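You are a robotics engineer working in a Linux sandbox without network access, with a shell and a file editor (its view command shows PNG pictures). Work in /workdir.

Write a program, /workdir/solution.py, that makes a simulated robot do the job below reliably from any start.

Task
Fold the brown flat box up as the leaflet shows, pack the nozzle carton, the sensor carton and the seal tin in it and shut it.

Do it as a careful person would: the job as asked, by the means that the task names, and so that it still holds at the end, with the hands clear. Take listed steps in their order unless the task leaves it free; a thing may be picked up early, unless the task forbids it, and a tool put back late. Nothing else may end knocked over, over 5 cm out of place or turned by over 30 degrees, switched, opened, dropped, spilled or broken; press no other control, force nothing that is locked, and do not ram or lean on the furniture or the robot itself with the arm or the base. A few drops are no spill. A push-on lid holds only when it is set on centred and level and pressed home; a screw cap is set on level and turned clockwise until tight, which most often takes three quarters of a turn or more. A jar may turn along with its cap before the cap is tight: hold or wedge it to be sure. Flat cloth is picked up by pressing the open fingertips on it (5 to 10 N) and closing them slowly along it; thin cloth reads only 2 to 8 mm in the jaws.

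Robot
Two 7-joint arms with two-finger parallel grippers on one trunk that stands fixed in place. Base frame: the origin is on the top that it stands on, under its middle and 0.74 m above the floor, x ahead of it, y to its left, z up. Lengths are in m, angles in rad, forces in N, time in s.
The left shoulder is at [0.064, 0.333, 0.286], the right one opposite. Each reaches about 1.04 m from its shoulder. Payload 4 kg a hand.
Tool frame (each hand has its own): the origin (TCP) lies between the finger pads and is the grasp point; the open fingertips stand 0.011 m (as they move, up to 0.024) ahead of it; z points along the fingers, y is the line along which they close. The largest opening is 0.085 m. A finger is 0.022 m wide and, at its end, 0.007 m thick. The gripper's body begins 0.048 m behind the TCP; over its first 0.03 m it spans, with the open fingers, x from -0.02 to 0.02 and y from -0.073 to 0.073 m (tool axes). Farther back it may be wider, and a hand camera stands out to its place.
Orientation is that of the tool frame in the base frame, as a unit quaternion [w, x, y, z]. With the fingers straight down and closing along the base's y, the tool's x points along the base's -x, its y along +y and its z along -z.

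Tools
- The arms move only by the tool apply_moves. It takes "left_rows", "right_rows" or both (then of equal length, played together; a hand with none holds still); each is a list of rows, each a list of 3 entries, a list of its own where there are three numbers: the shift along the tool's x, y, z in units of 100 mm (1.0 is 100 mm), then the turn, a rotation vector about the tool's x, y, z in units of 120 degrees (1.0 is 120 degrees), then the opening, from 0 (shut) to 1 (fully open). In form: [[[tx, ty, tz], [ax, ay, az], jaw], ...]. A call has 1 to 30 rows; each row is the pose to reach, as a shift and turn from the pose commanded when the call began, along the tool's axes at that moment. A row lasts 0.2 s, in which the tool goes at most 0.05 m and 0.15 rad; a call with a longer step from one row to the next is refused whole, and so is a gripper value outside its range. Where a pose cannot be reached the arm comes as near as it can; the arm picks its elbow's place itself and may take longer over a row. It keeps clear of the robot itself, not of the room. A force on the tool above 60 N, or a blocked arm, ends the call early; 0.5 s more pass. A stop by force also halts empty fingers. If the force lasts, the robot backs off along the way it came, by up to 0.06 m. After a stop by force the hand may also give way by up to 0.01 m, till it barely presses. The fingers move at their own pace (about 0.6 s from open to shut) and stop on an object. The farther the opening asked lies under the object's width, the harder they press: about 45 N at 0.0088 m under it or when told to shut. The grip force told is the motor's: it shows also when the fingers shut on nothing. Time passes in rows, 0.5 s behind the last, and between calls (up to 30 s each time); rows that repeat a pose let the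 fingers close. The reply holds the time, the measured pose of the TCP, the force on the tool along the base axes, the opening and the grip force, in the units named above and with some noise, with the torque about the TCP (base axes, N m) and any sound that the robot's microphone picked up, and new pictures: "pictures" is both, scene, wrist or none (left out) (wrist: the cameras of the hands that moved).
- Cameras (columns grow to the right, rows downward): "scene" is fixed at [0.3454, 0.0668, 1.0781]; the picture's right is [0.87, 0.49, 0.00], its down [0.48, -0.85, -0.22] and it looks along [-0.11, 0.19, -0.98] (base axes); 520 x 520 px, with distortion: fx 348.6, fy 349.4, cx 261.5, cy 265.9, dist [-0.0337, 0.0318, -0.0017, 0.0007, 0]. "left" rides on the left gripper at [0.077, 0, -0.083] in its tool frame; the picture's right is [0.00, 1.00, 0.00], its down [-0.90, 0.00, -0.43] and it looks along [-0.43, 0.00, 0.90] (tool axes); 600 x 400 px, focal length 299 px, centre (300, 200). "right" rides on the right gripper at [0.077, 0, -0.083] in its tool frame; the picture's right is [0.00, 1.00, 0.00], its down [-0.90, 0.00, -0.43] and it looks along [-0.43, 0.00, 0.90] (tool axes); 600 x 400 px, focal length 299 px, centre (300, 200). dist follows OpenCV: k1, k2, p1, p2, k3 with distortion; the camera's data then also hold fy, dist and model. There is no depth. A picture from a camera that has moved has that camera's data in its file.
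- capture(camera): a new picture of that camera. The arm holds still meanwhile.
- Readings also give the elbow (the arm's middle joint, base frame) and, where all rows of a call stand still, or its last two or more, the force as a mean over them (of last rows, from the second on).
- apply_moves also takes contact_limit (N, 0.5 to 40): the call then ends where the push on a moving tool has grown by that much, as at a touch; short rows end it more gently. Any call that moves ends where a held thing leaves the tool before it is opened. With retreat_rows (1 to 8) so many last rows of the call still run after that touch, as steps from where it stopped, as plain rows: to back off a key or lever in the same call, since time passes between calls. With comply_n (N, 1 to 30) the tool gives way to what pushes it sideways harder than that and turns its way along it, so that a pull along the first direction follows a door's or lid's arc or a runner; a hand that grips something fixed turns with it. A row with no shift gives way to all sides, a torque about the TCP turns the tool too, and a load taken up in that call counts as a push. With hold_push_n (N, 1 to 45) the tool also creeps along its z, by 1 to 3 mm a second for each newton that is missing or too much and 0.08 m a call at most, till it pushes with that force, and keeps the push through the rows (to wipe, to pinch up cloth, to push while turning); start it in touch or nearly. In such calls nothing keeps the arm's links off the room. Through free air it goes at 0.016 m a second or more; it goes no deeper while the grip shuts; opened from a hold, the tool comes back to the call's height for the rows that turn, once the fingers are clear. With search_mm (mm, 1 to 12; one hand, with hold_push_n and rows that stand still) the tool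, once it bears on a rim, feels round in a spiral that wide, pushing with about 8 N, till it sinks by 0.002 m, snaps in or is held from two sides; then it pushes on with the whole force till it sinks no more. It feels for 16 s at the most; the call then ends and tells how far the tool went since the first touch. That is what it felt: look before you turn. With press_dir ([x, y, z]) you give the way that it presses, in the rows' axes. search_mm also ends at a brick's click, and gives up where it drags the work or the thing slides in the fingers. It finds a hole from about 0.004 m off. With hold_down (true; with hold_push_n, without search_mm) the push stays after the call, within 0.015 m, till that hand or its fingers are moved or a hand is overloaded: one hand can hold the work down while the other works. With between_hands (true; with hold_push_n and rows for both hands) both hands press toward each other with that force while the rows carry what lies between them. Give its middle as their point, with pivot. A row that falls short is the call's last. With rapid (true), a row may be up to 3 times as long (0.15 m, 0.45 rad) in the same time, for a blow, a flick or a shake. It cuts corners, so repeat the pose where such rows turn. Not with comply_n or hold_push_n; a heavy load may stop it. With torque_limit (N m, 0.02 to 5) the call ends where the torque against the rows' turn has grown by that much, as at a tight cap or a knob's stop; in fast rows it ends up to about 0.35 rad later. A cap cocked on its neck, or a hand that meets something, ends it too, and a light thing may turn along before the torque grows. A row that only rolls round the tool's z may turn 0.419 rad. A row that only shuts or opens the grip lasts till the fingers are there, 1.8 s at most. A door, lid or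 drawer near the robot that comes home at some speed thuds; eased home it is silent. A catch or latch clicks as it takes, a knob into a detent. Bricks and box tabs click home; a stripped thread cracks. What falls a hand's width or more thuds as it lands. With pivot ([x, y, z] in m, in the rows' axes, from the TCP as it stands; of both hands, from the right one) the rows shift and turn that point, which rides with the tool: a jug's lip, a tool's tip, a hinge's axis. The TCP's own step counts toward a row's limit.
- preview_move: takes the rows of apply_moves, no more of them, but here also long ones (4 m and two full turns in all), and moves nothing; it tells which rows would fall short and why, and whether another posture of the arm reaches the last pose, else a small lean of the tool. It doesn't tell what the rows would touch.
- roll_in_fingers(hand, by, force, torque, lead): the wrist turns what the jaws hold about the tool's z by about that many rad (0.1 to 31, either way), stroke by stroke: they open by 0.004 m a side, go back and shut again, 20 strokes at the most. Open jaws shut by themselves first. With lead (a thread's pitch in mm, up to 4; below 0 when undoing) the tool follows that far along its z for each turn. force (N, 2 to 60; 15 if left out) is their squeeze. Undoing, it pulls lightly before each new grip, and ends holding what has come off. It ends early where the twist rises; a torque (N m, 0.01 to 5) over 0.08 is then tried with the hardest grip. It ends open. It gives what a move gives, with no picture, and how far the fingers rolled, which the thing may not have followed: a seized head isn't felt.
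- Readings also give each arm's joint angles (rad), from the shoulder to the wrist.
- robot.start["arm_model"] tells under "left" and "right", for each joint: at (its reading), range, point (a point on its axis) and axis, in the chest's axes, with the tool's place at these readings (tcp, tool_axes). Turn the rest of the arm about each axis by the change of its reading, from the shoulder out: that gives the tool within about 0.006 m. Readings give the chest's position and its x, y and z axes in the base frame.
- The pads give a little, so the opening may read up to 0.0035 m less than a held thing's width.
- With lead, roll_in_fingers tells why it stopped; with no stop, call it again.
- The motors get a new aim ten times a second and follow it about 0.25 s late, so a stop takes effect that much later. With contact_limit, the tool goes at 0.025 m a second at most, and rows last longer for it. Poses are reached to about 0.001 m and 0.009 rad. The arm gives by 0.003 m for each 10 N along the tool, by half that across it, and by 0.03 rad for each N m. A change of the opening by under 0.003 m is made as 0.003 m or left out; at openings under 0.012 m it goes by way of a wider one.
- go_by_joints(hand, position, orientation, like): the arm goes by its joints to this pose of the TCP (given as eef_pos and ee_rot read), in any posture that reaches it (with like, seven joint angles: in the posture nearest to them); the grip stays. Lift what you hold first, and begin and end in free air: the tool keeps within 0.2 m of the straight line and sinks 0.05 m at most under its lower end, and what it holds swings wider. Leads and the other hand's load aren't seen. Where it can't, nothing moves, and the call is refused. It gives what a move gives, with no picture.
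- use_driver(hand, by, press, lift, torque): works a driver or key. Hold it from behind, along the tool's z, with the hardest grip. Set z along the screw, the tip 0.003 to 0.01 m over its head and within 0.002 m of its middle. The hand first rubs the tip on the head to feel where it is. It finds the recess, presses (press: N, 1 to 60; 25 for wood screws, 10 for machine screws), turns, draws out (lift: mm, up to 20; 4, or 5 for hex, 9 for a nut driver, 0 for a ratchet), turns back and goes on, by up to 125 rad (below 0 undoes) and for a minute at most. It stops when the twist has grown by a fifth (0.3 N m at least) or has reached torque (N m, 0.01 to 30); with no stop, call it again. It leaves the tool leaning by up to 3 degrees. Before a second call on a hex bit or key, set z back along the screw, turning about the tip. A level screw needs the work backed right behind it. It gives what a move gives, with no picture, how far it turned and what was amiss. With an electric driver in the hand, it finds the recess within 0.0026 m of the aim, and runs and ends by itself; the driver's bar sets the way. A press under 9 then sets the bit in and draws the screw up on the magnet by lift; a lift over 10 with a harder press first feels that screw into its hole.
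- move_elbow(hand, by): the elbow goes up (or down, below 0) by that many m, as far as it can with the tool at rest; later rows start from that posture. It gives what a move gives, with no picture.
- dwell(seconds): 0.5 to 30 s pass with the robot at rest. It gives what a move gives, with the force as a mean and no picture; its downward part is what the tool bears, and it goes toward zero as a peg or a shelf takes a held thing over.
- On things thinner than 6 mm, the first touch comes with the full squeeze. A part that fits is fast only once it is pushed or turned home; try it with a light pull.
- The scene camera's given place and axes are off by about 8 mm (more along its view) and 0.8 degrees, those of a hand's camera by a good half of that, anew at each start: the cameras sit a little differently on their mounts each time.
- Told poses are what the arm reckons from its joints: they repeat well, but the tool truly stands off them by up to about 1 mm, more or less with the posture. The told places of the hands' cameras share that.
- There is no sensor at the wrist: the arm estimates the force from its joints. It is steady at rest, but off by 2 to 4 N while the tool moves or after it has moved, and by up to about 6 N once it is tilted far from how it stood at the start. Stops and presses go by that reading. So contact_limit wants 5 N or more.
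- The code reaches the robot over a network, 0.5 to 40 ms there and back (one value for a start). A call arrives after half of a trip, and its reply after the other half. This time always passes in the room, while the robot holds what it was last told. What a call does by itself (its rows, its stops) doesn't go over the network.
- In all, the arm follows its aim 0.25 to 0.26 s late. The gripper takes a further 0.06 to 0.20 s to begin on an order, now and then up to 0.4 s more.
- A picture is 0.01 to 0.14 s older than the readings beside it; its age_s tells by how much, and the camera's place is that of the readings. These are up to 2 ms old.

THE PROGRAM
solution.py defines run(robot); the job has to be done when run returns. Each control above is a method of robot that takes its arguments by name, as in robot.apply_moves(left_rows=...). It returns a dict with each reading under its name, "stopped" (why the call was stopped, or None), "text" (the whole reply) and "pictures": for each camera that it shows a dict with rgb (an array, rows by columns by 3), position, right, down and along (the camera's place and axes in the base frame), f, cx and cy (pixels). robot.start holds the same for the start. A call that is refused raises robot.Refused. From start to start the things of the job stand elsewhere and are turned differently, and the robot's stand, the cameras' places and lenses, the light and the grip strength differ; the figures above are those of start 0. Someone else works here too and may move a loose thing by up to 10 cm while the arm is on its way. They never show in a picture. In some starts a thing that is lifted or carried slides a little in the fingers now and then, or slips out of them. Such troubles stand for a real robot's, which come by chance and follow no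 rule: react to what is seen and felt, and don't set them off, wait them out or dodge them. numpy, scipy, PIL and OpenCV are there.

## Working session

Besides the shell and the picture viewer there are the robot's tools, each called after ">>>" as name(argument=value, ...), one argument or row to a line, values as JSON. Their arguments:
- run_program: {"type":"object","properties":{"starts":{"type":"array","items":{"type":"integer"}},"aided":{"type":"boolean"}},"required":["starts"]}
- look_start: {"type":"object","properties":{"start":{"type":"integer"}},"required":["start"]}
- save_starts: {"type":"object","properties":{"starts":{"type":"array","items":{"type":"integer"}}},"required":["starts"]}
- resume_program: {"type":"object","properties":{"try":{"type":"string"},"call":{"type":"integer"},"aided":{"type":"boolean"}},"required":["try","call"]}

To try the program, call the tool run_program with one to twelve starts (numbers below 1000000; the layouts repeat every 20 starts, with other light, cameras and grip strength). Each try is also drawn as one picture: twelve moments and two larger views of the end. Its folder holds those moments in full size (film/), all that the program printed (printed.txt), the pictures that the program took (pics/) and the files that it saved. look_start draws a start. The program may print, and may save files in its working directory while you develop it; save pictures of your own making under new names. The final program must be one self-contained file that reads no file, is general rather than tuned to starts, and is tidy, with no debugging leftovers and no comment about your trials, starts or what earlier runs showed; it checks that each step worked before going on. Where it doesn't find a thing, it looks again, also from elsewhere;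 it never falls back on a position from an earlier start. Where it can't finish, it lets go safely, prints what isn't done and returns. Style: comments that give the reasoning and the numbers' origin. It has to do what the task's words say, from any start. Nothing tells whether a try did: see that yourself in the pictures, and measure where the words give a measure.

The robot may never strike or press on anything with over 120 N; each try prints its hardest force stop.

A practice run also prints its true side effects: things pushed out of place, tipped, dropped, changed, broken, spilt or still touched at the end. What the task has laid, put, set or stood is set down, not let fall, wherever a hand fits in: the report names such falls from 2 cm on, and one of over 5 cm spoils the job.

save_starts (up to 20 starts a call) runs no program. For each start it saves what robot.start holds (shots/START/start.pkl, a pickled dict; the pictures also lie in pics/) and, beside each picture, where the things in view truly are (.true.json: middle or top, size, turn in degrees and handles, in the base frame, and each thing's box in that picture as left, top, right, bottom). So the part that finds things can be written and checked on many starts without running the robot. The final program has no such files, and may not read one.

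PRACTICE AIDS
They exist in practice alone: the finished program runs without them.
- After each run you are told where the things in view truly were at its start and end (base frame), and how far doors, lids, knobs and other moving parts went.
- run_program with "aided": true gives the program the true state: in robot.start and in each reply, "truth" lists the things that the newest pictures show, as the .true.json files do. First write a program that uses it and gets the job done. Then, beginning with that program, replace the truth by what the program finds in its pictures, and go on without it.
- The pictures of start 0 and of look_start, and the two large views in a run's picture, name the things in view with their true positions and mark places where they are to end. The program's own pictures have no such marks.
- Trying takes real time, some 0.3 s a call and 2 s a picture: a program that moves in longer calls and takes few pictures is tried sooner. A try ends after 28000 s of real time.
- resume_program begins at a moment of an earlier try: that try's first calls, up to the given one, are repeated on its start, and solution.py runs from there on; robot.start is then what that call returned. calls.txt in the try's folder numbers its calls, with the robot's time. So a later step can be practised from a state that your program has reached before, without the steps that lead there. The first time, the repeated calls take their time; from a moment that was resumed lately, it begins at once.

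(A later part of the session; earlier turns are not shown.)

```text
#210 fear-(l18) fe-=93 
#241 fear+(l18) s+=90 fe+=95 
#265 bear+(r18) be+=96 
#291 bear-(r7) be-=96 
#322 front(l7) front=20 
#354 inner(l19) front=90 top=74 inner=105 fe+=90 
#364 seat top=81 inner=98 heard: click, click
#394 wing-(r7) w-=92 
#412 slide[305 250 166] 
#440 flap(r17) flap=10 
#470 wing+(r14) w+=93 
#497 flap(r14) flap=65 
#522 NOZZ(r-3) 
#546 SENS(r4) 
#563 SEAL(r11) 
#587 back(r20) back=23 flap=54 
#612 slide[200 -75 180] 
#640 lid(r9) back=88 lid=91 flap=89 
DONE t=1280

start 48: the program ran to its end; ended at 1398 s after 728 calls; force stops 0; side effects: kit nozzles was dropped, not set down; nozzle carton was let fall 5 cm into its place; picture: runs/077_start48/film.png
truly, at the start (base frame, m): brown flat box middle [0.178, -0.04, 0.002], turned 150.0 degrees; brown flat box inside top [0.177, -0.042, 0.003], turned 150.0 degrees; sensor carton middle [0.241, -0.569, 0.01], turned -87.0 degrees; seal tin middle [0.009, 0.16, 0.01], turned -123.0 degrees; leaflet middle [0.482, -0.116, 0.133], turned -90.0 degrees; brown flat box left front ear middle [0.328, -0.003, 0.002], turned to -0.0 degrees (shut 90.0, open 0.0); brown flat box inner wall middle [0.259, 0.099, 0.002], turned to 0.0 degrees (shut 90.0, open 0.0); brown flat box wall top middle [0.246, 0.076, 0.002], turned to -0.0 degrees (shut 90.0, open 0.0); brown flat box front wall middle [0.232, 0.052, 0.002], turned to -0.0 degrees (shut 90.0, open 0.0); brown flat box left side middle [0.274, -0.096, 0.002], turned to 0.0 degrees (shut 90.0, open 0.0); brown flat box right front ear middle [0.136, 0.109, 0.002], turned to -0.0 degrees (shut 90.0, open 0.0); brown flat box left back ear middle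 [0.221, -0.187, 0.002], turned to 0.0 degrees (shut 90.0, open 0.0); brown flat box left lid wing middle [0.159, -0.273, 0.002], turned to 0.0 degrees (shut 90.0, open 0.0)
truly, at the end (base frame, m): brown flat box middle [0.195, 0.169, 0.002], turned -173.0 degrees; nozzle carton middle [0.218, 0.208, 0.013], turned 180.0 degrees; brown flat box inside top [0.195, 0.168, 0.003], turned -173.0 degrees; sensor carton middle [0.241, -0.569, 0.01], turned -87.0 degrees; seal tin middle [0.009, 0.16, 0.01], turned -123.0 degrees; brown flat box left back ear middle [0.263, 0.101, 0.025], turned to 93.4 degrees (shut 90.0, open 0.0); brown flat box left lid wing middle [0.302, -0.029, 0.02], turned to 95.3 degrees (shut 90.0, open 0.0); brown flat box left side middle [0.28, 0.18, 0.026], turned to 91.1 degrees (shut 90.0, open 0.0); brown flat box back wall middle [0.209, 0.064, 0.002], turned to -0.0 degrees (shut 90.0, open 0.0); brown flat box right back ear middle [0.146, 0.086, 0.026], turned to 95.2 degrees (shut 90.0, open 0.0); brown flat box lid middle [0.222, -0.036, 0.002], turned to 0.0 degrees (shut 90.0, open 0.0); leaflet middle [0.482, -0.116, 0.133], turned -90.0 degrees; brown flat box lid flap middle [0.233, -0.12, 0.02], turned to 65.4 degrees (shut 90.0, open 0.0); brown flat box right lid wing middle [0.142, -0.05, 0.02], turned to 94.1 degrees (shut 90.0, open 0.0); brown flat box wall top middle [0.185, 0.247, 0.05], turned to 92.7 degrees (shut 90.0, open 0.0); brown flat box right side middle [0.109, 0.158, 0.026], turned to 90.1 degrees (shut 90.0, open 0.0)
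truly, parts that move: brown flat box left front ear turns from 90 (shut) to 0 (open) degrees: -0 at the start, -78.9 to 162.8 on the way, 89.6 at the end; brown flat box inner wall turns from 90 (shut) to 0 (open) degrees: 0 at the start, 0 to 108.8 on the way, 86.4 at the end; brown flat box wall top turns from 90 (shut) to 0 (open) degrees: -0 at the start, -0.1 to 95.1 on the way, 92.7 at the end; brown flat box front wall turns from 90 (shut) to 0 (open) degrees: -0 at the start, -0.1 to 90.5 on the way, 89.4 at the end; brown flat box left side turns from 90 (shut) to 0 (open) degrees: 0 at the start, 0 to 161 on the way, 91.1 at the end; brown flat box right front ear turns from 90 (shut) to 0 (open) degrees: -0 at the start, -77.1 to 159.3 on the way, 89.6 at the end; brown flat box left back ear turns from 90 (shut) to 0 (open) degrees: 0 at the start, -78.8 to 161.7 on the way, 93.4 at the end; brown flat box left lid wing turns from 90 (shut) to 0 (open) degrees: 0 at the start, 0 to 162.6 on the way, 95.3 at the end
survey t=86 [178. -39. 150.] ['nozzle carton', 'sensor carton', 'seal tin']
#99 side-(r16) s-=83 fe-=-44 be-=-44 
#116 slide[230 -150 180] s-=90 
#147 side+(l14) s+=84 fe+=-43 be+=-43 
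#169 fear+(l16) fe+=93 
#190 fear-(l10) fe-=96 
#206 slide[230 25 173] s+=90 
#234 bear-(r18) s-=86 be-=94 
#260 bear+(r9) be+=96 
#283 front(l6) 
#300 slide[290 150 124] s-=90 
#328 front(l9) front=23 
#362 inner(l19) front=90 top=76 inner=103 fe-=90 
#372 seat top=81 inner=98 heard: click, click
#386 slide[305 175 152] 
#416 wing-(r16) w-=95 
#444 wing+(l6) w+=94 
#481 flap(l6) CONFIRM[-3 3] moved[10 1 -2]
#495 slide[200 150 187] 
Looking again: stopped in row 8 (left hand): the held thing left the tool.
#513 NOZZ(l-7) flap=66 
 #526 found nozz at[-30 -37 30] tilt46 true tilt49 err[-1 0 4]
#535 DRAW 
 #543 found nozz at[-29 -40 12] tilt0 true tilt0 err[-1 0 -1]
#556 DRAW moved[-2 -7 0]
 #564 found nozz at[-27 -36 11] tilt0 true tilt0 err[ 0 0 -1]
#577 DRAW moved[-2 -9 0]
 #585 found nozz at[-27 -34 12] tilt0 true tilt0 err[-1 0 -1]
Looking again: a finger came down on the nozzle carton.
#602 NOZZ(l-1) top=93 SEEN top=80 moved[-2 7 0]
 #616 found nozz at[-27 -35 12] tilt0 true tilt0 err[-2 0 -1]
Looking again: a finger came down on the nozzle carton.
#638 NOZZ(l-1) inner=86 SEEN top=80 inner=99 moved[0 8 0]
 #651 found nozz at[-27 -34 11] tilt0 true tilt0 err[-2 0 -1]
Looking again: a finger came down on the nozzle carton.
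#665 NOZZ(l-1) SEEN top=80 inner=99 moved[0 8 1]
 #679 found nozz at[-26 -34 11] tilt0 true tilt0 err[-2 0 -1]
Looking again: a finger came down on the nozzle carton.
#694 NOZZ(l-1) SEEN top=80 inner=99 moved[-1 6 0]
 #707 found nozz at[-26 -34 12] tilt0 true tilt0 err[-2 0 -1]
Looking again: a finger came down on the nozzle carton.
#719 NOZZ(r-1) SEEN top=80 inner=99 moved[1 8 0]
 #728 found nozz at[-27 -33 12] tilt0 true tilt0 err[-1 0 -1]
GAVE UP 6 tries at the nozzle carton failed [['nozzle carton'], ['sensor carton'], ['seal tin'], ['back'], ['lid']]

start 51: the program ran to its end; ended at 1260 s after 627 calls; force stops 0; side effects: none; picture: runs/077_start51/film.png
truly, at the start (base frame, m): brown flat box middle [0.035, 0.154, 0.002], turned -5.0 degrees; nozzle carton middle [0.051, -0.226, 0.01], turned -27.0 degrees; brown flat box inside top [0.035, 0.155, 0.003], turned -5.0 degrees; sensor carton middle [-0.014, 0.645, 0.01], turned -22.0 degrees; seal tin middle [0.103, -0.123, 0.01], turned 84.0 degrees; brown flat box right front ear middle [0.137, 0.037, 0.002], turned to -0.0 degrees (shut 90.0, open 0.0); brown flat box right side middle [0.146, 0.144, 0.002], turned to 0.0 degrees (shut 90.0, open 0.0); brown flat box right back ear middle [0.155, 0.249, 0.002], turned to 0.0 degrees (shut 90.0, open 0.0)
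truly, at the end (base frame, m): brown flat box middle [0.144, -0.023, 0.002], turned 1.0 degrees; nozzle carton middle [0.051, -0.226, 0.01], turned -27.0 degrees; brown flat box inside top [0.144, -0.022, 0.003], turned 1.0 degrees; sensor carton middle [-0.014, 0.645, 0.01], turned -22.0 degrees; seal tin middle [-0.161, 0.541, 0.01], turned -140.0 degrees; brown flat box wall top middle [0.144, -0.102, 0.051], turned to 81.5 degrees (shut 90.0, open 0.0); brown flat box left side middle [0.058, -0.024, 0.026], turned to 91.5 degrees (shut 90.0, open 0.0); brown flat box inner wall middle [0.144, -0.098, 0.027], turned to 97.6 degrees (shut 90.0, open 0.0); brown flat box front wall middle [0.144, -0.105, 0.026], turned to 89.5 degrees (shut 90.0, open 0.0); brown flat box left back ear middle [0.084, 0.052, 0.025], turned to 95.0 degrees (shut 90.0, open 0.0); brown flat box right side middle [0.229, -0.022, 0.026], turned to 91.5 degrees (shut 90.0, open 0.0); brown flat box right back ear middle [0.201, 0.053, 0.025], turned to 95.4 degrees (shut 90.0, open 0.0); brown flat box back wall middle [0.143, 0.083, 0.002], turned to -0.1 degrees (shut 90.0, open 0.0); brown flat box left lid wing middle [0.061, 0.186, 0.02], turned to 95.4 degrees (shut 90.0, open 0.0); brown flat box lid middle [0.142, 0.184, 0.002], turned to 0.1 degrees (shut 90.0, open 0.0); brown flat box right lid wing middle [0.223, 0.188, 0.02], turned to 92.7 degrees (shut 90.0, open 0.0)
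truly, parts that move: brown flat box right front ear turns from 90 (shut) to 0 (open) degrees: -0 at the start, -78.8 to 157.1 on the way, 89.6 at the end; brown flat box right side turns from 90 (shut) to 0 (open) degrees: 0 at the start, 0 to 161.3 on the way, 91.5 at the end; brown flat box right back ear turns from 90 (shut) to 0 (open) degrees: 0 at the start, -78.8 to 163.5 on the way, 95.4 at the end; brown flat box lid flap turns from 90 (shut) to 0 (open) degrees: 0 at the start, 0 to 117 on the way, 66.3 at the end; brown flat box right lid wing turns from 90 (shut) to 0 (open) degrees: 0 at the start, 0 to 159.5 on the way, 92.7 at the end; brown flat box lid turns from 90 (shut) to 0 (open) degrees: 0 at the start, -0.9 to 0.2 on the way, 0.1 at the end; brown flat box front wall turns from 90 (shut) to 0 (open) degrees: -0 at the start, -0 to 89.9 on the way, 89.5 at the end; brown flat box wall top turns from 90 (shut) to 0 (open) degrees: -0 at the start, -0 to 86.3 on the way, 81.5 at the end
survey t=89 [ 34. 154. 355.] ['nozzle carton', 'sensor carton', 'seal tin']
#83 slide[140 100 355] moved[5 7 2]
#93 slide[140 150 357] 
#131 side+(l5) s+=86 fe+=-44 be+=-44 
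#152 slide[80 75 304] s+=90 
#184 side-(r-8) s-=82 fe-=-35 be-=-32 moved[5 -7 2]
#209 bear+(l5) be+=96 
#228 slide[110 125 395] 
#256 fear+(l16) fe+=92 
#271 slide[110 100 416] 
#303 fear-(r7) s-=92 fe-=96 
#321 slide[110 100 395] 
#354 bear-(r-4) be-=96 
#380 front(l5) front=25 
#395 slide[140 50 360] 
#434 inner(r6) front=90 top=74 inner=105 fe-=90 
#447 seat top=82 inner=98 heard: click, click
#483 slide[110 -100 339] 
#516 flap(l16) 
#549 wing+(l13) flap=67 w+=93 
#581 wing-(r7) moved[25 -23 -8]
#598 slide[140 -25 360] 
#627 wing-(r7) w-=95 
GAVE UP no hand can get at the nozzle carton [['nozzle carton'], ['sensor carton'], ['seal tin'], ['back'], ['lid']]
```

```bash
cd /workdir; ls; wc -l src/*; cat mk.sh; grep -n "^def \|^class \|    def " src/c_plan.py src/d_job.py
```

```text
dev
mk.sh
pics
runs
shots
solution.py
src
src_old1
src_old2
start0
   445 src/a_geometry.py
   463 src/b_sight.py
   722 src/c_plan.py
   587 src/d_job.py
  2217 total
#!/bin/sh
cd /workdir && cat src/a_geometry.py src/b_sight.py src/c_plan.py src/d_job.py dev/aided.py "$@" > solution.py
src/c_plan.py:23:def fingertip_path(crease, outward, track, R):
src/c_plan.py:32:def edge_track(length, bite):
src/c_plan.py:38:def lift_track(length):
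src/c_plan.py:42:    def arc(angles):
src/c_plan.py:51:def face_track(radius, angles):
src/c_plan.py:57:def pushes(crease, outward, spots, track, cameras=(1, -1), leans=(0, 10, -10, 20, -20)):
src/c_plan.py:67:def flap_strokes(name, length, spots, until, flat):
src/c_plan.py:84:def front_strokes(side):
src/c_plan.py:95:def on_face(angles, name, radius):
src/c_plan.py:101:def jaw_strokes(spots, track, leans=(0, 10, -10, 20, -20)):
src/c_plan.py:111:def wall_point(state, radius):
src/c_plan.py:115:def roll_strokes(front, top, inner):
src/c_plan.py:136:def reroll_strokes(front):
src/c_plan.py:154:def ear_stroke(name, R, start):
src/c_plan.py:165:    def touching(fold, radius, back):
src/c_plan.py:171:    def way(middle, gap, height):
src/c_plan.py:175:    def by_outer(fold, radius, gap, height=0.0):
src/c_plan.py:178:    def by_inner(fold, slack, gap=None):
src/c_plan.py:193:def ear_strokes(name, start):
src/c_plan.py:205:def back_strokes():
src/c_plan.py:207:    def arc(angles, gap, step):
src/c_plan.py:215:def lid_track(angles, step):
src/c_plan.py:230:def tuck_track():
src/c_plan.py:236:def wall_holds():
src/c_plan.py:247:def holds(x_range, y_range, obstacles, rows=4):
src/c_plan.py:264:def swept(angles, name, folds):
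src/c_plan.py:276:class Room:
src/c_plan.py:279:    def __init__(self):
src/c_plan.py:285:    def on_bench(self, points):
src/c_plan.py:291:    def robot_distance(points):
src/c_plan.py:296:    def leaflet_distance(self, points):
src/c_plan.py:301:    def item_distance(self, points, name):
src/c_plan.py:305:    def hand_distance(self, points, items=()):
src/c_plan.py:311:    def card_margin(self, points, place, items=()):
src/c_plan.py:322:class Variants:
src/c_plan.py:325:    def __init__(self, strokes):
src/c_plan.py:342:    def _telling(ways):
src/c_plan.py:350:    def margins(self, hand, place, room, items=(), card=None):
src/c_plan.py:366:def reach_margin(hand, wrist, camera):
src/c_plan.py:378:def to_segment(points, start, ends):
src/c_plan.py:390:def best_of(plans):
src/c_plan.py:394:def plan_alone(variants, places, room, items=(), card=None):
src/c_plan.py:405:class Fold:
src/c_plan.py:408:    def __init__(self, strokes, holding, card, edge=None, lever_limit=0.04):
src/c_plan.py:422:    def _apart(moving, still):
src/c_plan.py:428:    def plan(self, place, room, items=()):
src/c_plan.py:462:    def distrust(self, plan):
src/c_plan.py:481:def outcomes(name):
src/c_plan.py:493:def ears_at(folds):
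src/c_plan.py:498:def fold_for(name, flat=True):
src/c_plan.py:529:def roll_for(front, top, inner):
src/c_plan.py:536:def seats(pinching):
src/c_plan.py:544:def drags():
src/c_plan.py:551:def pinches(name):
src/c_plan.py:561:def between(a, b, fraction):
src/c_plan.py:565:def standing(angles):
src/c_plan.py:569:class Slides:
src/c_plan.py:573:    def __init__(self, angles, start, room):
src/c_plan.py:602:    def way(self, end):
src/c_plan.py:608:    def plan(self, way, longest):
src/c_plan.py:625:def grips(name, slack, floor):
src/c_plan.py:640:def obstacles(box, angles, contents):
src/c_plan.py:646:def plan_carry(name, target, room, card, floor, hands=HANDS):
src/c_plan.py:665:def floor_at(box, angles, place):
src/c_plan.py:670:def plan_draw(name, middle, axes, room, card):
src/c_plan.py:697:def plan_view(hand, points, room, rolls=(0, 40, -40, 80, -80), apart_from=()):
src/d_job.py:14:class Job:
src/d_job.py:15:    def __init__(self, robot):
src/d_job.py:31:    def view(self, hand):
src/d_job.py:37:    def view_from(self, hand, p, R):
src/d_job.py:44:    def view_of(self, hand, points, **options):
src/d_job.py:51:    def sweep(self):
src/d_job.py:60:    def survey(self):
src/d_job.py:88:    def sight(self, name, views, near=None):
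src/d_job.py:94:    def views_of(self, points, count):
src/d_job.py:102:    def search(self, name, last):
src/d_job.py:114:    def find_lost(self):
src/d_job.py:125:    def box_views(self, after):
src/d_job.py:132:    def look(self):
src/d_job.py:156:    def slot(self, name, place):
src/d_job.py:159:    def floor(self, place):
src/d_job.py:162:    def check_packed(self, name, views):
src/d_job.py:175:    def in_world(self, stroke, place=None):
src/d_job.py:179:    def span(self, stroke, place=None):
src/d_job.py:185:    def hover(self, hand, stroke, place=None):
src/d_job.py:190:    def approach(self, hand, stroke):
src/d_job.py:195:    def confirm(self, view):
src/d_job.py:201:    def hold_down(self, hand, stroke, force):
src/d_job.py:213:    def lift(self, hand, stroke, outward, force):
src/d_job.py:231:    def roll(self, hand, stroke):
src/d_job.py:238:    def shut_lid(self, plan):
src/d_job.py:246:        def tuck(track):
src/d_job.py:261:    def fold(self, name, plan):
src/d_job.py:281:    def descend(self, plan, stations):
src/d_job.py:287:    def set_upright(self, plan):
src/d_job.py:293:    def seat(self, plan):
src/d_job.py:301:    def slide(self, slides, way):
src/d_job.py:317:    def take(self, name, plan):
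src/d_job.py:340:    def check_grip(self, hand, name):
src/d_job.py:344:    def put(self, name, hand, stroke, target):
src/d_job.py:366:    def carry(self, name, plan):
src/d_job.py:382:    def draw_clear(self, name, middle, axes):
src/d_job.py:403:    def plan(self, name, place, items):
src/d_job.py:417:    def due(self):
src/d_job.py:437:    def merit(self, groups, place, items):
src/d_job.py:450:    def better_place(self, groups, slides):
src/d_job.py:452:        def worth_of(i, items):
src/d_job.py:470:    def put_aside(self, name, stations):
src/d_job.py:494:    def attempt(self, what, most=TRIES):
src/d_job.py:499:    def make_room(self, groups, name, plan):
src/d_job.py:519:    def step(self, groups):
src/d_job.py:548:    def let_go(self):
src/d_job.py:559:    def work(self):
src/d_job.py:577:def run(robot):
```

```bash
cd /workdir; cat src/d_job.py
```

```text
# ---------------------------------------------------------------------------------------------
# The job: look, do the first thing that is still to do, look again.
# ---------------------------------------------------------------------------------------------

GOOD = 0.003  # a plan with this score is worth taking without moving the box first
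FAIR = -0.012  # and one with this, once it has been moved
TRIES = 6
MISFIT = 0.08  # a model that fits covers bench with 0.03 of its area at most
SURVEY = [(0.30, 0.50, 10), (0.32, 0.48, -25), (0.30, 0.14, -25), (0.26, 0.13, 15)]  # x, y to the own side, lean


class Job:
    def __init__(self, robot):
        self.robot = robot
        self.room = Room()
        self.arms = Arms(robot, self.room)
        self.cameras = {hand: Camera() for hand in HANDS}
        self.place = None
        self.angles = dict.fromkeys(PANELS, 0.0)
        self.seated = False
        self.moved = False  # whether the box has been slid for the step that is due
        self.packed = {}  # the items that were set down in the box: their places in its frame
        self.tries = Counter()
        self.lost = set()  # the items that have to be looked for
        self.busy = None  # the step that the hands last worked on

    # Looking

    def view(self, hand):
        view = View(self.robot.capture(camera=hand)["pictures"][hand], self.cameras[hand], self.arms.gap[hand], self.room)
        view.hide(self.arms.balls(OTHER[hand]))
        view.fill(view.clear, placed(self.room.leaflet, LEAFLET), 0)
        return view

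    def view_from(self, hand, p, R):
        try:
            self.arms.swing(hand, p, R, OPEN)
        except OutOfReach:
            print(f"The {hand} hand looks from as near as it gets.")
        return self.view(hand)

    def view_of(self, hand, points, **options):
        _, p, R = plan_view(hand, points, self.room, **options)
        if p is None:
            raise Snag(f"the {hand} hand has nowhere to look from")
        self.arms.make_way(OTHER[hand], p)
        return self.view_from(hand, p, R)

    def sweep(self):
        """Pictures of the whole bench, and of what lies behind the arm bases."""
        views = []
        for hand in HANDS:
            self.arms.make_way(OTHER[hand], np.zeros(3))
            for x, y, lean in SURVEY:
                views.append(self.view_from(hand, np.array([x, y * np.sign(SHOULDER[hand][1]), 0.45]), downward(X, lean)))
        return views

    def survey(self):
        """Finds everything. The flat blank is a known pattern, seen from many sides, and so also tells how the cameras sit."""
        arms = self.arms
        for hand in HANDS:
            arms.rise(hand)
        for hand in sorted(HANDS, key=lambda h: -abs(arms.p[h][1])):
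            arms.swing(hand, *from_polar(hand, [rad(25) * np.sign(SHOULDER[hand][1]), 0.33, HIGH, 0, 0, 0]))
            arms.elbow_up(hand)
        views = self.sweep()
        for camera in self.cameras.values():
            learn_blue(camera, [view for view in views if view.camera is camera])
        plan = BenchPlan(views)
        self.place = plan.blank()
        self.room.leaflet = plan.leaflet(self.place)
        close = [self.view_of(hand, placed(self.place, card_points({})), rolls=[roll])
                 for hand in HANDS[::-1] for roll in (-65, 0, 65)]
        self.place = fit_place(views + close, self.place, {}, list(self.cameras.values()), (12, 8, 4, 3))
        plan = BenchPlan(views)
        self.room.bench, self.room.leaflet = plan.edges, plan.leaflet(self.place)
        for view in views:
            view.fill(view.clear, placed(self.room.leaflet, LEAFLET), 0)
        for name in ITEMS:
            place = self.sight(name, views + close)
            if place is None:
                self.lost.add(name)
            else:
                self.room.items[name] = place

    def sight(self, name, views, near=None):
        """The item's place, if any of the views shows it."""
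        found = [sighting for view in views for sighting in sightings(view, name, self.room, near)]
        score, place = max(found, key=lambda sighting: sighting[0], default=(0, None))
        return place if score > 0.5 else None

    def views_of(self, points, count):
        """Pictures from some way apart, by the hand that is best placed for them."""
        hand = max(HANDS, key=lambda h: plan_view(h, points, self.room)[0] - 0.3 * apart(self.arms.p[h], points.mean(axis=0)))
        views = []
        for _ in range(count):
            views.append(self.view_of(hand, points, apart_from=views))
        return views

    def search(self, name, last):
        """The item's middle and axes. Looks where it was last seen, then all over the bench."""
        box = Model(self.place, self.angles)
        for near in [last] * (last is not None) + [None]:
            if near is None:
                views = self.sweep()
                near = likeliest_spot(views, [item_field(view, name, box) for view in views], self.room.bench[:2], self.room.bench[2:])
            body = fit_body(self.views_of(ring(*near[:2], 0.02, 0.08), 4), name, box, near)
            if body:
                return body
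        raise Snag(f"the {name} is not in sight")

    def find_lost(self):
        """Finds the items that fell or were moved, and lays them flat if need be."""
        while self.lost:
            name = min(self.lost)
            middle, axes = self.search(name, self.room.items.get(name))
            self.room.items[name] = np.array([*middle[:2], np.arctan2(axes[1, 0], axes[0, 0])])
            if abs(axes[2, 2]) > 0.95 and middle[2] < 0.022:
                self.lost.remove(name)
            else:
                self.draw_clear(name, middle, axes)

    def box_views(self, after):
        """Two pictures of the box, in which the panels that were just moved count most."""
        points = card_points(self.angles)
        if after:
            points = np.vstack([points, np.resize(card_points({**self.angles, **after}, after), points.shape)])
        return self.views_of(placed(self.place, points), 2)

    def look(self):
        """Measures where the box lies and how it is folded after the last step, and where the items are."""
        possible = outcomes(self.busy)
        after = possible[0] if possible else {}
        guesses = [{**self.angles, **folds} for folds in [{}] + possible]
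        loose = [name for name in list(PANELS)[1:] if name not in after and not (self.seated and name in TRAY)]
        for attempt in range(3):
            views = self.box_views(after) if attempt < 2 else self.sweep()
            place, angles = measure_box(views, self.place, guesses, list(after), loose)
            if Model(place, angles).misfit(views) < MISFIT:
                well_aimed, self.place = apart(place, self.place) < 0.05, place
                if well_aimed:
                    break
        else:
            raise Snag("the box does not look as it should")
        self.angles = angles
        for name, known in self.room.items.items():
            seen = self.sight(name, views, known)
            if seen is not None and apart(seen, known) > 0.012:
                self.room.items[name] = seen
        if angles["back"] + angles["lid"] < 60:
            for name in list(self.packed):
                self.check_packed(name, views)

    def slot(self, name, place):
        return np.array([*placed(place, [*SLOTS[name], 0])[:2], place[2]])

    def floor(self, place):
        return floor_at(self.place, self.angles, place)

    def check_packed(self, name, views):
        slot = self.slot(name, self.place)
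        seen = self.sight(name, views, slot)
        if seen is None:
            seen = self.search(name, slot)[0]
        if apart(seen, slot) > 0.018:
            print(f"The {name} does not lie where it was put.")
            del self.packed[name]
            self.room.items[name] = seen
            self.lost.add(name)

    # Strokes

    def in_world(self, stroke, place=None):
        place = self.place if place is None else place
        return [(placed(place, p), gap, step) for p, gap, step in stroke.ways], rot(Z * place[2]) @ stroke.R

    def span(self, stroke, place=None):
        """Where the TCP and the wrist come in a stroke."""
        ways, R = self.in_world(stroke, place)
        points = np.array([p for p, _, _ in ways])
        return np.vstack([points, points - WRIST * R[:, 2]])

    def hover(self, hand, stroke, place=None):
        ways, R = self.in_world(stroke, place)
        (x, y, _), gap, _ = ways[0]
        self.arms.swing(hand, np.array([x, y, HIGH]), R, gap)

    def approach(self, hand, stroke):
        """Takes a last picture from above the stroke, since the box may have been shifted meanwhile."""
        self.hover(hand, stroke)
        self.confirm(self.view(hand))

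    def confirm(self, view):
        place = fit_place([view], self.place, self.angles)
        if apart(place, self.place) > 0.012 or Model(place, self.angles).misfit([view]) > MISFIT:
            raise Snag("the box has been moved")
        self.place = place

    def hold_down(self, hand, stroke, force):
        """The arm's stiffness varies with its posture, from 2 to 3 N a mm, so the push is trimmed by the force reading."""
        arms = self.arms
        self.approach(hand, stroke)
        free = arms.force(hand)[2]
        arms.follow(hand, *self.in_world(stroke))
        give, missing = arms.give(hand)[2], force - (arms.force(hand)[2] - free)
        if not 0.005 < give < PRESS + 0.004:
            raise Snag("the holding hand did not come down on the card")
        if missing > 3:
            arms.go(hand, arms.p[hand] - Z * min(missing / 2400, 0.005), step=0.004)

    def lift(self, hand, stroke, outward, force):
        """Pushes on the cut edge with this force till the stroke's first rest, and goes on from where the edge was felt."""
        arms = self.arms
        ways, R = self.in_world(stroke)
        outward = rot(Z * self.place[2]) @ outward
        arms.follow(hand, ways[:2], R)
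        free = arms.force(hand)
        arms.follow(hand, ways[2:AT_EDGE], R)
        for _ in range(3):
            missing = force - (arms.force(hand) - free) @ outward
            if missing > 1.5:
                arms.go(hand, arms.p[hand] - outward * min(missing / 1300, 0.005), step=0.003)
        deeper = arms.p[hand] - ways[AT_EDGE - 1][0]
        felt = outward * np.clip((arms.measured(hand)[0] - ways[2][0]) @ outward + BESIDE, -0.008, 0.008)
        rest = next((i for i, way in enumerate(ways) if way[2] == REST), len(ways))
        shifted = [(p + (deeper if i <= rest else felt), gap, step) for i, (p, gap, step) in enumerate(ways)]
        arms.follow(hand, shifted[AT_EDGE:], R)

    def roll(self, hand, stroke):
        arms = self.arms
        ways, R = self.in_world(stroke)
        arms.follow(hand, ways[:-len(RELEASE)], R)
        arms.grip(hand, 0.0)
        arms.follow(hand, [(None, None, REST)] + ways[-len(RELEASE):], R)

    def shut_lid(self, plan):
        """One hand brings the lid over; the other holds the box till then, and folds the flap in as it comes down."""
        arms, hand, tucker = self.arms, plan.hand, OTHER[plan.hand]
        ways, R = self.in_world(plan.stroke)
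        ends = np.cumsum([len(stage) for stage in LID_STAGES])
        over, low, dipped, home, off = (ways[a:b] for a, b in zip([0, *ends], ends))
        spot = (plan.hold.ways[0][0] + tip(0) * plan.hold.R[:, 2]) * X

        def tuck(track):
            path = fingertip_path(spot, -Y, [(-y, z, step) for y, z, step in track], plan.hold.R)
            arms.follow(tucker, *self.in_world(Stroke(path, plan.hold.R, 0)))

        arms.follow(hand, over, R)
        tuck([(-0.08, 0.060, 0.005), (-0.108, 0.075, 0.01)])
        arms.follow(hand, low, R)
        tuck(tuck_track())
        # Card that meets card edge-on would be crushed: the hand stops at a touch.
        dipping = arms.follow(hand, dipped, R, contact_limit=15)
        tuck([(-0.10, 0.065, 0.005)])
        if dipping:
            arms.follow(hand, home, R, contact_limit=15)
        arms.follow(hand, off, R)

    def fold(self, name, plan):
        arms, hand, holder, fold = self.arms, plan.hand, OTHER[plan.hand], plan.fold
        fold.distrust(plan)
        arms.make_way(hand, self.span(plan.hold))
        self.hold_down(holder, plan.hold, 20 if name in ("back", "lid") else 28)
        self.hover(hand, plan.stroke)
        if name != "lid":  # from there only the raised lid shows, which says little of the box's place
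            self.confirm(self.view(hand))
        if name == "lid":
            self.shut_lid(plan)
        elif name == "inner":
            self.roll(hand, plan.stroke)
        elif fold.edge is None:
            arms.follow(hand, *self.in_world(plan.stroke))
        else:
            # From about 16 N on, a push toward the crease makes the edge ride up the finger, rather than slip under it.
            self.lift(hand, plan.stroke, fold.edge, 13 if name == "front" else 19)
        arms.make_way(hand, self.span(plan.hold))
        arms.rise(holder)

    def descend(self, plan, stations):
        """Makes a stroke that needs no second hand, which keeps off all these places of the box."""
        self.arms.make_way(OTHER[plan.hand], np.vstack([self.span(plan.stroke, place) for place in stations]))
        self.approach(plan.hand, plan.stroke)
        self.arms.follow(plan.hand, *self.in_world(plan.stroke))

    def set_upright(self, plan):
        self.descend(plan, [self.place])
        for gap in (0.0, 0.03):
            self.arms.grip(plan.hand, gap)
        self.arms.rise(plan.hand)

    def seat(self, plan):
        arms = self.arms
        self.descend(plan, [self.place])
        for _ in range(3):
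            if arms.clicks < 2 and arms.give(plan.hand)[2] < 0.009:
                arms.go(plan.hand, arms.p[plan.hand] - Z * 0.003, step=0.003)
        arms.rise(plan.hand)

    def slide(self, slides, way):
        pinching = bool(standing(self.angles))
        plan, stations = slides.plan(way, 1 if pinching else 0.13)  # dragging fingers must not slip off the base
        hand, arms = plan.hand, self.arms
        self.descend(plan, stations)
        if pinching:
            arms.grip(hand, 0.0)
        p, R = plan.stroke.ways[-1][0], plan.stroke.R
        places = [between(a, b, f) for a, b in zip(stations, stations[1:]) for f in (1 / 3, 2 / 3, 1)]
        self.place = between(self.place, stations[-1], 1 if pinching else 0.6)
        arms.play(hand, [(placed(place, p), rot(Z * place[2]) @ R, arms.gap[hand]) for place in places], carrying=pinching)
        if pinching:
            arms.grip(hand, 0.03)
        arms.rise(hand)
        self.moved = pinching and len(stations) == len(way)

    def take(self, name, plan):
        """Grips an item, after a last look from just above it. Returns False if that shows it elsewhere."""
        arms, hand, width = self.arms, plan.hand, ITEMS[name][1]
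        place = self.room.items[name]
        arms.make_way(OTHER[hand], np.vstack([self.span(plan.take, place), self.span(plan.put, plan.target)]))
        self.hover(hand, plan.take, place)
        arms.go(hand, self.in_world(plan.take, place)[0][0][0] + Z * 0.02)
        seen = self.sight(name, [self.view(hand)], place)
        if seen is None:
            raise Snag(f"the {name} is not where it was")
        seen[2] = place[2] + (0 if name == "seal tin" else wrap(2 * (seen[2] - place[2])) / 2)
        self.room.items[name] = seen
        if apart(seen, place) > 0.012 or abs(seen[2] - place[2]) > rad(15):
            arms.rise(hand)
            return False
        ways, R = self.in_world(plan.take, seen)
        arms.follow(hand, ways[:-1], R)
        if not arms.follow(hand, ways[-1:], R, contact_limit=10):
            raise Snag(f"a finger came down on the {name}")
        arms.grip(hand, width - 0.009)
        self.check_grip(hand, name)
        return True

    def check_grip(self, hand, name):
        if abs(self.arms.opening(hand) - ITEMS[name][1]) > 0.006:
            raise Snag(f"the {name} is not in the fingers")

    def put(self, name, hand, stroke, target):
        """The item travels as low as the way allows, in case it slips, and is lowered till it bears."""
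        arms = self.arms
        ways, R = self.in_world(stroke, target)
        above, down = ways[0][0], ways[-1][0]
        for height in (above[2], 0.2, HIGH):
            room, rows = arms.route(hand, (arms.p[hand] * [1, 1, 0] + Z * height, arms.R[hand]),
                                    (above * [1, 1, 0] + Z * height, R), arms.gap[hand])
            if room > 0.005:
                break
        arms.rise(hand, height, carrying=True)
        arms.travel(hand, rows, carrying=True)
        arms.go(hand, above, step=0.025, carrying=True)
        self.check_grip(hand, name)
        arms.go(hand, down - Z * 0.001, step=0.005, carrying=True, contact_limit=7)
        self.check_grip(hand, name)
        if arms.p[hand][2] > down[2] + 0.012:
            raise Snag(f"the {name} met something on its way down")
        self.room.items[name] = np.array(target)
        arms.grip(hand, ways[-1][1])
        arms.rise(hand)

    def carry(self, name, plan):
        """Returns whether the item was set down at the plan's target."""
        try:
            taken = self.take(name, plan)
            if taken:
                self.put(name, plan.hand, plan.put, plan.target)
            return taken
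        except Snag as snag:
            self.lost.add(name)
            if "left the tool" in str(snag):
                self.room.items[name] = self.arms.p[plan.hand] * [1, 1, 0]
            self.room.failed[plan.choice] += isinstance(snag, OutOfReach)
            if self.arms.gap[plan.hand] < ITEMS[name][1] and abs(self.arms.opening(plan.hand) - ITEMS[name][1]) < 0.006:
                self.put(name, plan.hand, plan.take, self.room.items[name])
            raise

    def draw_clear(self, name, middle, axes):
        """For an item that the fingers can't get round as it lies."""
        arms = self.arms
        self.attempt(name + " drawn clear", 2 * TRIES)
        plan = plan_draw(name, middle, axes, self.room, obstacles(self.place, self.angles, self.packed))
        if not plan.hand:
            raise GiveUp(f"no hand can get at the {name}")
        hand, here, (ways, R, _) = plan.hand, np.zeros(3), plan.stroke
        self.lost.add(name)
        arms.make_way(OTHER[hand], self.span(plan.stroke, here))
        self.hover(hand, plan.stroke, here)
        arms.follow(hand, ways[:2], R)
        if not arms.follow(hand, ways[2:3], R, contact_limit=5):
            end = ways[3][0] * [1, 1, 0] + Z * arms.p[hand][2]
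            arms.go(hand, end, step=ways[3][2], hold_push_n=6, press_dir=(-R[2]).tolist())
            arms.p[hand], arms.R[hand] = arms.measured(hand)
        arms.rise(hand)
        self.look()

    # Deciding

    def plan(self, name, place, items):
        angles = self.angles
        if name == "seat":
            return plan_alone(seats(self.tries["seat"] > 0), [place], self.room, items)
        if name in UPRIGHTS:
            return plan_alone(pinches("side" + name[-1]), [place], self.room, items)
        if name in ITEMS:
            return plan_carry(name, self.slot(name, place), self.room, obstacles(place, READY, self.packed), partial(floor_at, place, READY))
        if name == "inner":
            folds = [roll_for(*(4 * round(angles[panel] / 4) for panel in ROLLED))]
        else:
            folds = [fold_for(edge, angles[name] < 30) for edge in (FRONT_EDGES if name == "front" else [name])]
        return best_of(fold.plan(place, self.room, items) for fold in folds)

    def due(self):
        """The steps that are left, in the leaflet's order. Those of one group may be taken in any order."""
        angles, groups = self.angles, []
        if not self.seated:
            if angles["front"] < 15 and angles["top"] + angles["inner"] < 30:
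                # With its ears in, a side can't be bent over any more.
                free = [side for side in SIDES if max(angles["front ear" + side[-1]], angles["back ear" + side[-1]]) < 30]
                ears = [ear for ear in EARS if angles[ear] < 78]
                # A side that leans in jams its first ear; one that leans out puts its ear in the inner wall's way.
                askew = [side for side in SIDES if (angles[side] > 93 if side in free else angles[side] < 85 and not ears)]
                groups += [[side for side in free if angles[side] < 79],
                           ["upright" + side[-1] for side in askew if self.tries["upright" + side[-1]] < 2], ears, ["front"]]
            groups += [["inner"] * (not rolled(angles)), ["seat"]]
        raised_by = angles["back"] + angles["lid"]
        if raised_by < 15:
            groups.append([wing for wing in WINGS if angles[wing] < 86] + ["flap"] * bool(angles["flap"] < 45))
        groups += [[name] for name in SLOTS if name not in self.packed]
        groups += [["back"] * bool(raised_by < 15), ["lid"] * bool(raised_by < 170)]
        return [group for group in groups if group]

    def merit(self, groups, place, items):
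        """The best score for a step that is due, and something for each further one that can be done without moving on."""
        scores = np.array([self.plan(name, place, items).score for name in groups[0]])
        if scores.max() < FAIR:
            return -1
        merit = scores.max() + 0.006 * max(np.sum(scores > GOOD + 0.002) - 1, 0)
        for group in groups[1:]:
            if scores.min() < GOOD + 0.002:
                break
            scores = np.array([self.plan(name, place, items).score for name in group if name not in ITEMS] or [1])
            merit += 0.004 * np.sum((scores > GOOD + 0.002) & (scores < 1))
        return merit

    def better_place(self, groups, slides):
        """The way to the best place for the box, and the items that have to go first."""
        def worth_of(i, items):
            trouble = 0.01 * slides.length[i] + 0.008 * (slides.places[i, 2] - slides.square) ** 2 + 0.002 * (i > 0)
            return self.merit(groups, slides.places[i], items) - trouble

        ends = [0] + [i for i, length in enumerate(slides.length) if 0.012 < length < np.inf and slides.margin[i] > 0.005]
        best = -1, [0], ()
        for worth, end in sorted(((worth_of(i, ()), i) for i in ends), reverse=True):
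            if worth <= best[0]:
                break
            way = slides.way(end)
            in_way = set().union(*(slides.in_way[i] for i in way))
            for count in range(len(self.room.items) + 1):
                for gone in combinations(self.room.items, count):
                    if in_way <= set(gone) and worth - 0.006 * count > best[0]:
                        rest = [name for name in self.room.items if name not in gone]
                        best = max(best, (worth_of(end, rest) - 0.006 * count, way, gone), key=lambda entry: entry[0])
        return best[1:]

    def put_aside(self, name, stations):
        """Sets an item down clear of the box at these places and of the bench it may need later, where it is easy to take again."""
        room, start = self.room, self.room.items[name]
        square = np.round(self.place[2] / np.pi) * np.pi
        card = np.vstack([placed(place, card_points(self.angles)) for place in stations])
        spots = grid((-0.2, 0.5), (-0.7, 0.7), 0.04).reshape(-1, 3)
        x, y, _ = unplaced((0.17, 0, square), spots).T
        outside = np.maximum(np.abs(x) - 0.17, np.abs(y - 0.09) - 0.42)
        free = np.minimum.reduce([room.on_bench(spots), room.leaflet_distance(spots), cKDTree(card).query(spots)[0] - 0.04]
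                                 + [room.item_distance(spots, other) for other in room.items])
        worth = np.minimum(outside, 0.06) + np.minimum(free, 0.08) - 0.03 * np.linalg.norm(spots[:, :2] - start[:2], axis=1)
        best, standing_card = (-1, None), obstacles(self.place, self.angles, self.packed)
        for i in sorted(np.flatnonzero(free > 0.06), key=lambda i: -worth[i])[:80]:
            for hand in HANDS:
                out = spots[i] - SHOULDER[hand]
                plan = plan_carry(name, (*spots[i, :2], np.arctan2(out[1], out[0])), room, standing_card, self.floor, [hand])
                if plan.hand and worth[i] + 3 * plan.score > best[0]:
                    best = worth[i] + 3 * plan.score, plan
        if best[1] is None:
            self.draw_clear(name, np.array([*start[:2], self.floor(start) + ITEM_HEIGHT / 2]), rot(Z * start[2]))
        else:
            self.attempt(name + " aside")
            self.carry(name, best[1])

    def attempt(self, what, most=TRIES):
        self.tries[what] += 1
        if self.tries[what] > most:
            raise GiveUp(f"{most} tries at the {what} failed")

    def make_room(self, groups, name, plan):
        """Moves an item or the box, so that the step gets more room. Returns False if nothing would help."""
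        for item, place in self.room.items.items():
            if self.floor(place):  # it would slide along with the box
                self.put_aside(item, [self.place])
                return True
        slides = Slides(self.angles, self.place, self.room)
        way, gone = self.better_place(groups, slides)
        if gone:
            self.put_aside(gone[0], slides.places[way])
        elif len(way) > 1 and self.tries["slide"] < 2 * TRIES:
            self.tries["slide"] += 1
            self.slide(slides, way)
            self.look()
        elif name in ITEMS:
            self.put_aside(name, [self.place])
        else:
            return False
        return True

    def step(self, groups):
        names, items = groups[0], list(self.room.items)
        name, plan = max(((name, self.plan(name, self.place, items)) for name in names), key=lambda entry: entry[1].score)
        self.busy = None
        if plan.score < (FAIR if self.moved or name in ITEMS else GOOD) and self.make_room(groups, name, plan):
            return
        if not plan.hand:
            raise GiveUp("there is no room for the " + " or ".join(names))
        self.moved, self.busy, self.tries["slide"] = False, name, 0
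        self.attempt(name)
        if name in ITEMS:
            if not self.carry(name, plan):
                return
            del self.room.items[name]
            self.packed[name] = np.array([*SLOTS[name], 0])
        elif name == "seat":
            self.seat(plan)
        elif name in UPRIGHTS:
            self.set_upright(plan)
        else:
            self.fold(name, plan)
        self.look()
        if not rolled(self.angles):
            self.arms.clicks = 0
        elif name == "seat" and (self.arms.clicks >= 2 or self.tries[name] >= 3):
            # Each tab clicks. A wall that stands after three presses holds, too, though a click was missed.
            self.seated = True
            self.angles.update(dict.fromkeys(SIDES + EARS[:2], 90))

    def let_go(self):
        """Opens the fingers a little, and draws both hands up: first the one that stands higher, unless it is stuck."""
        arms = self.arms
        low = [hand for hand in sorted(HANDS, key=lambda h: -arms.p[h][2]) if arms.p[hand][2] < HIGH - 0.01]
        for hand in low:
            arms.grip(hand, min(max(arms.gap[hand], arms.opening(hand) + 0.012), OPEN))
            with suppress(OutOfReach):
                arms.rise(hand)
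        for hand in low:
            arms.rise(hand)

    def work(self):
        for snags in range(20):
            try:
                if snags:
                    self.let_go()
                if self.room.bench is None:
                    self.survey()
                else:
                    self.look()
                while self.due():
                    self.find_lost()
                    self.step(self.due())
                return
            except Snag as snag:
                print(f"Looking again: {snag}.")
        raise GiveUp("too much has gone wrong")


def run(robot):
    job = Job(robot)
    try:
        job.work()
        print("The box is folded, packed and shut.")
    except GiveUp as reason:
        print(f"Not done, since {reason}. Left to do: {', '.join(sum(job.due(), []))}.")
    try:
        job.let_go()
    except Snag as snag:
        print(f"The hands are not clear: {snag}.")
```

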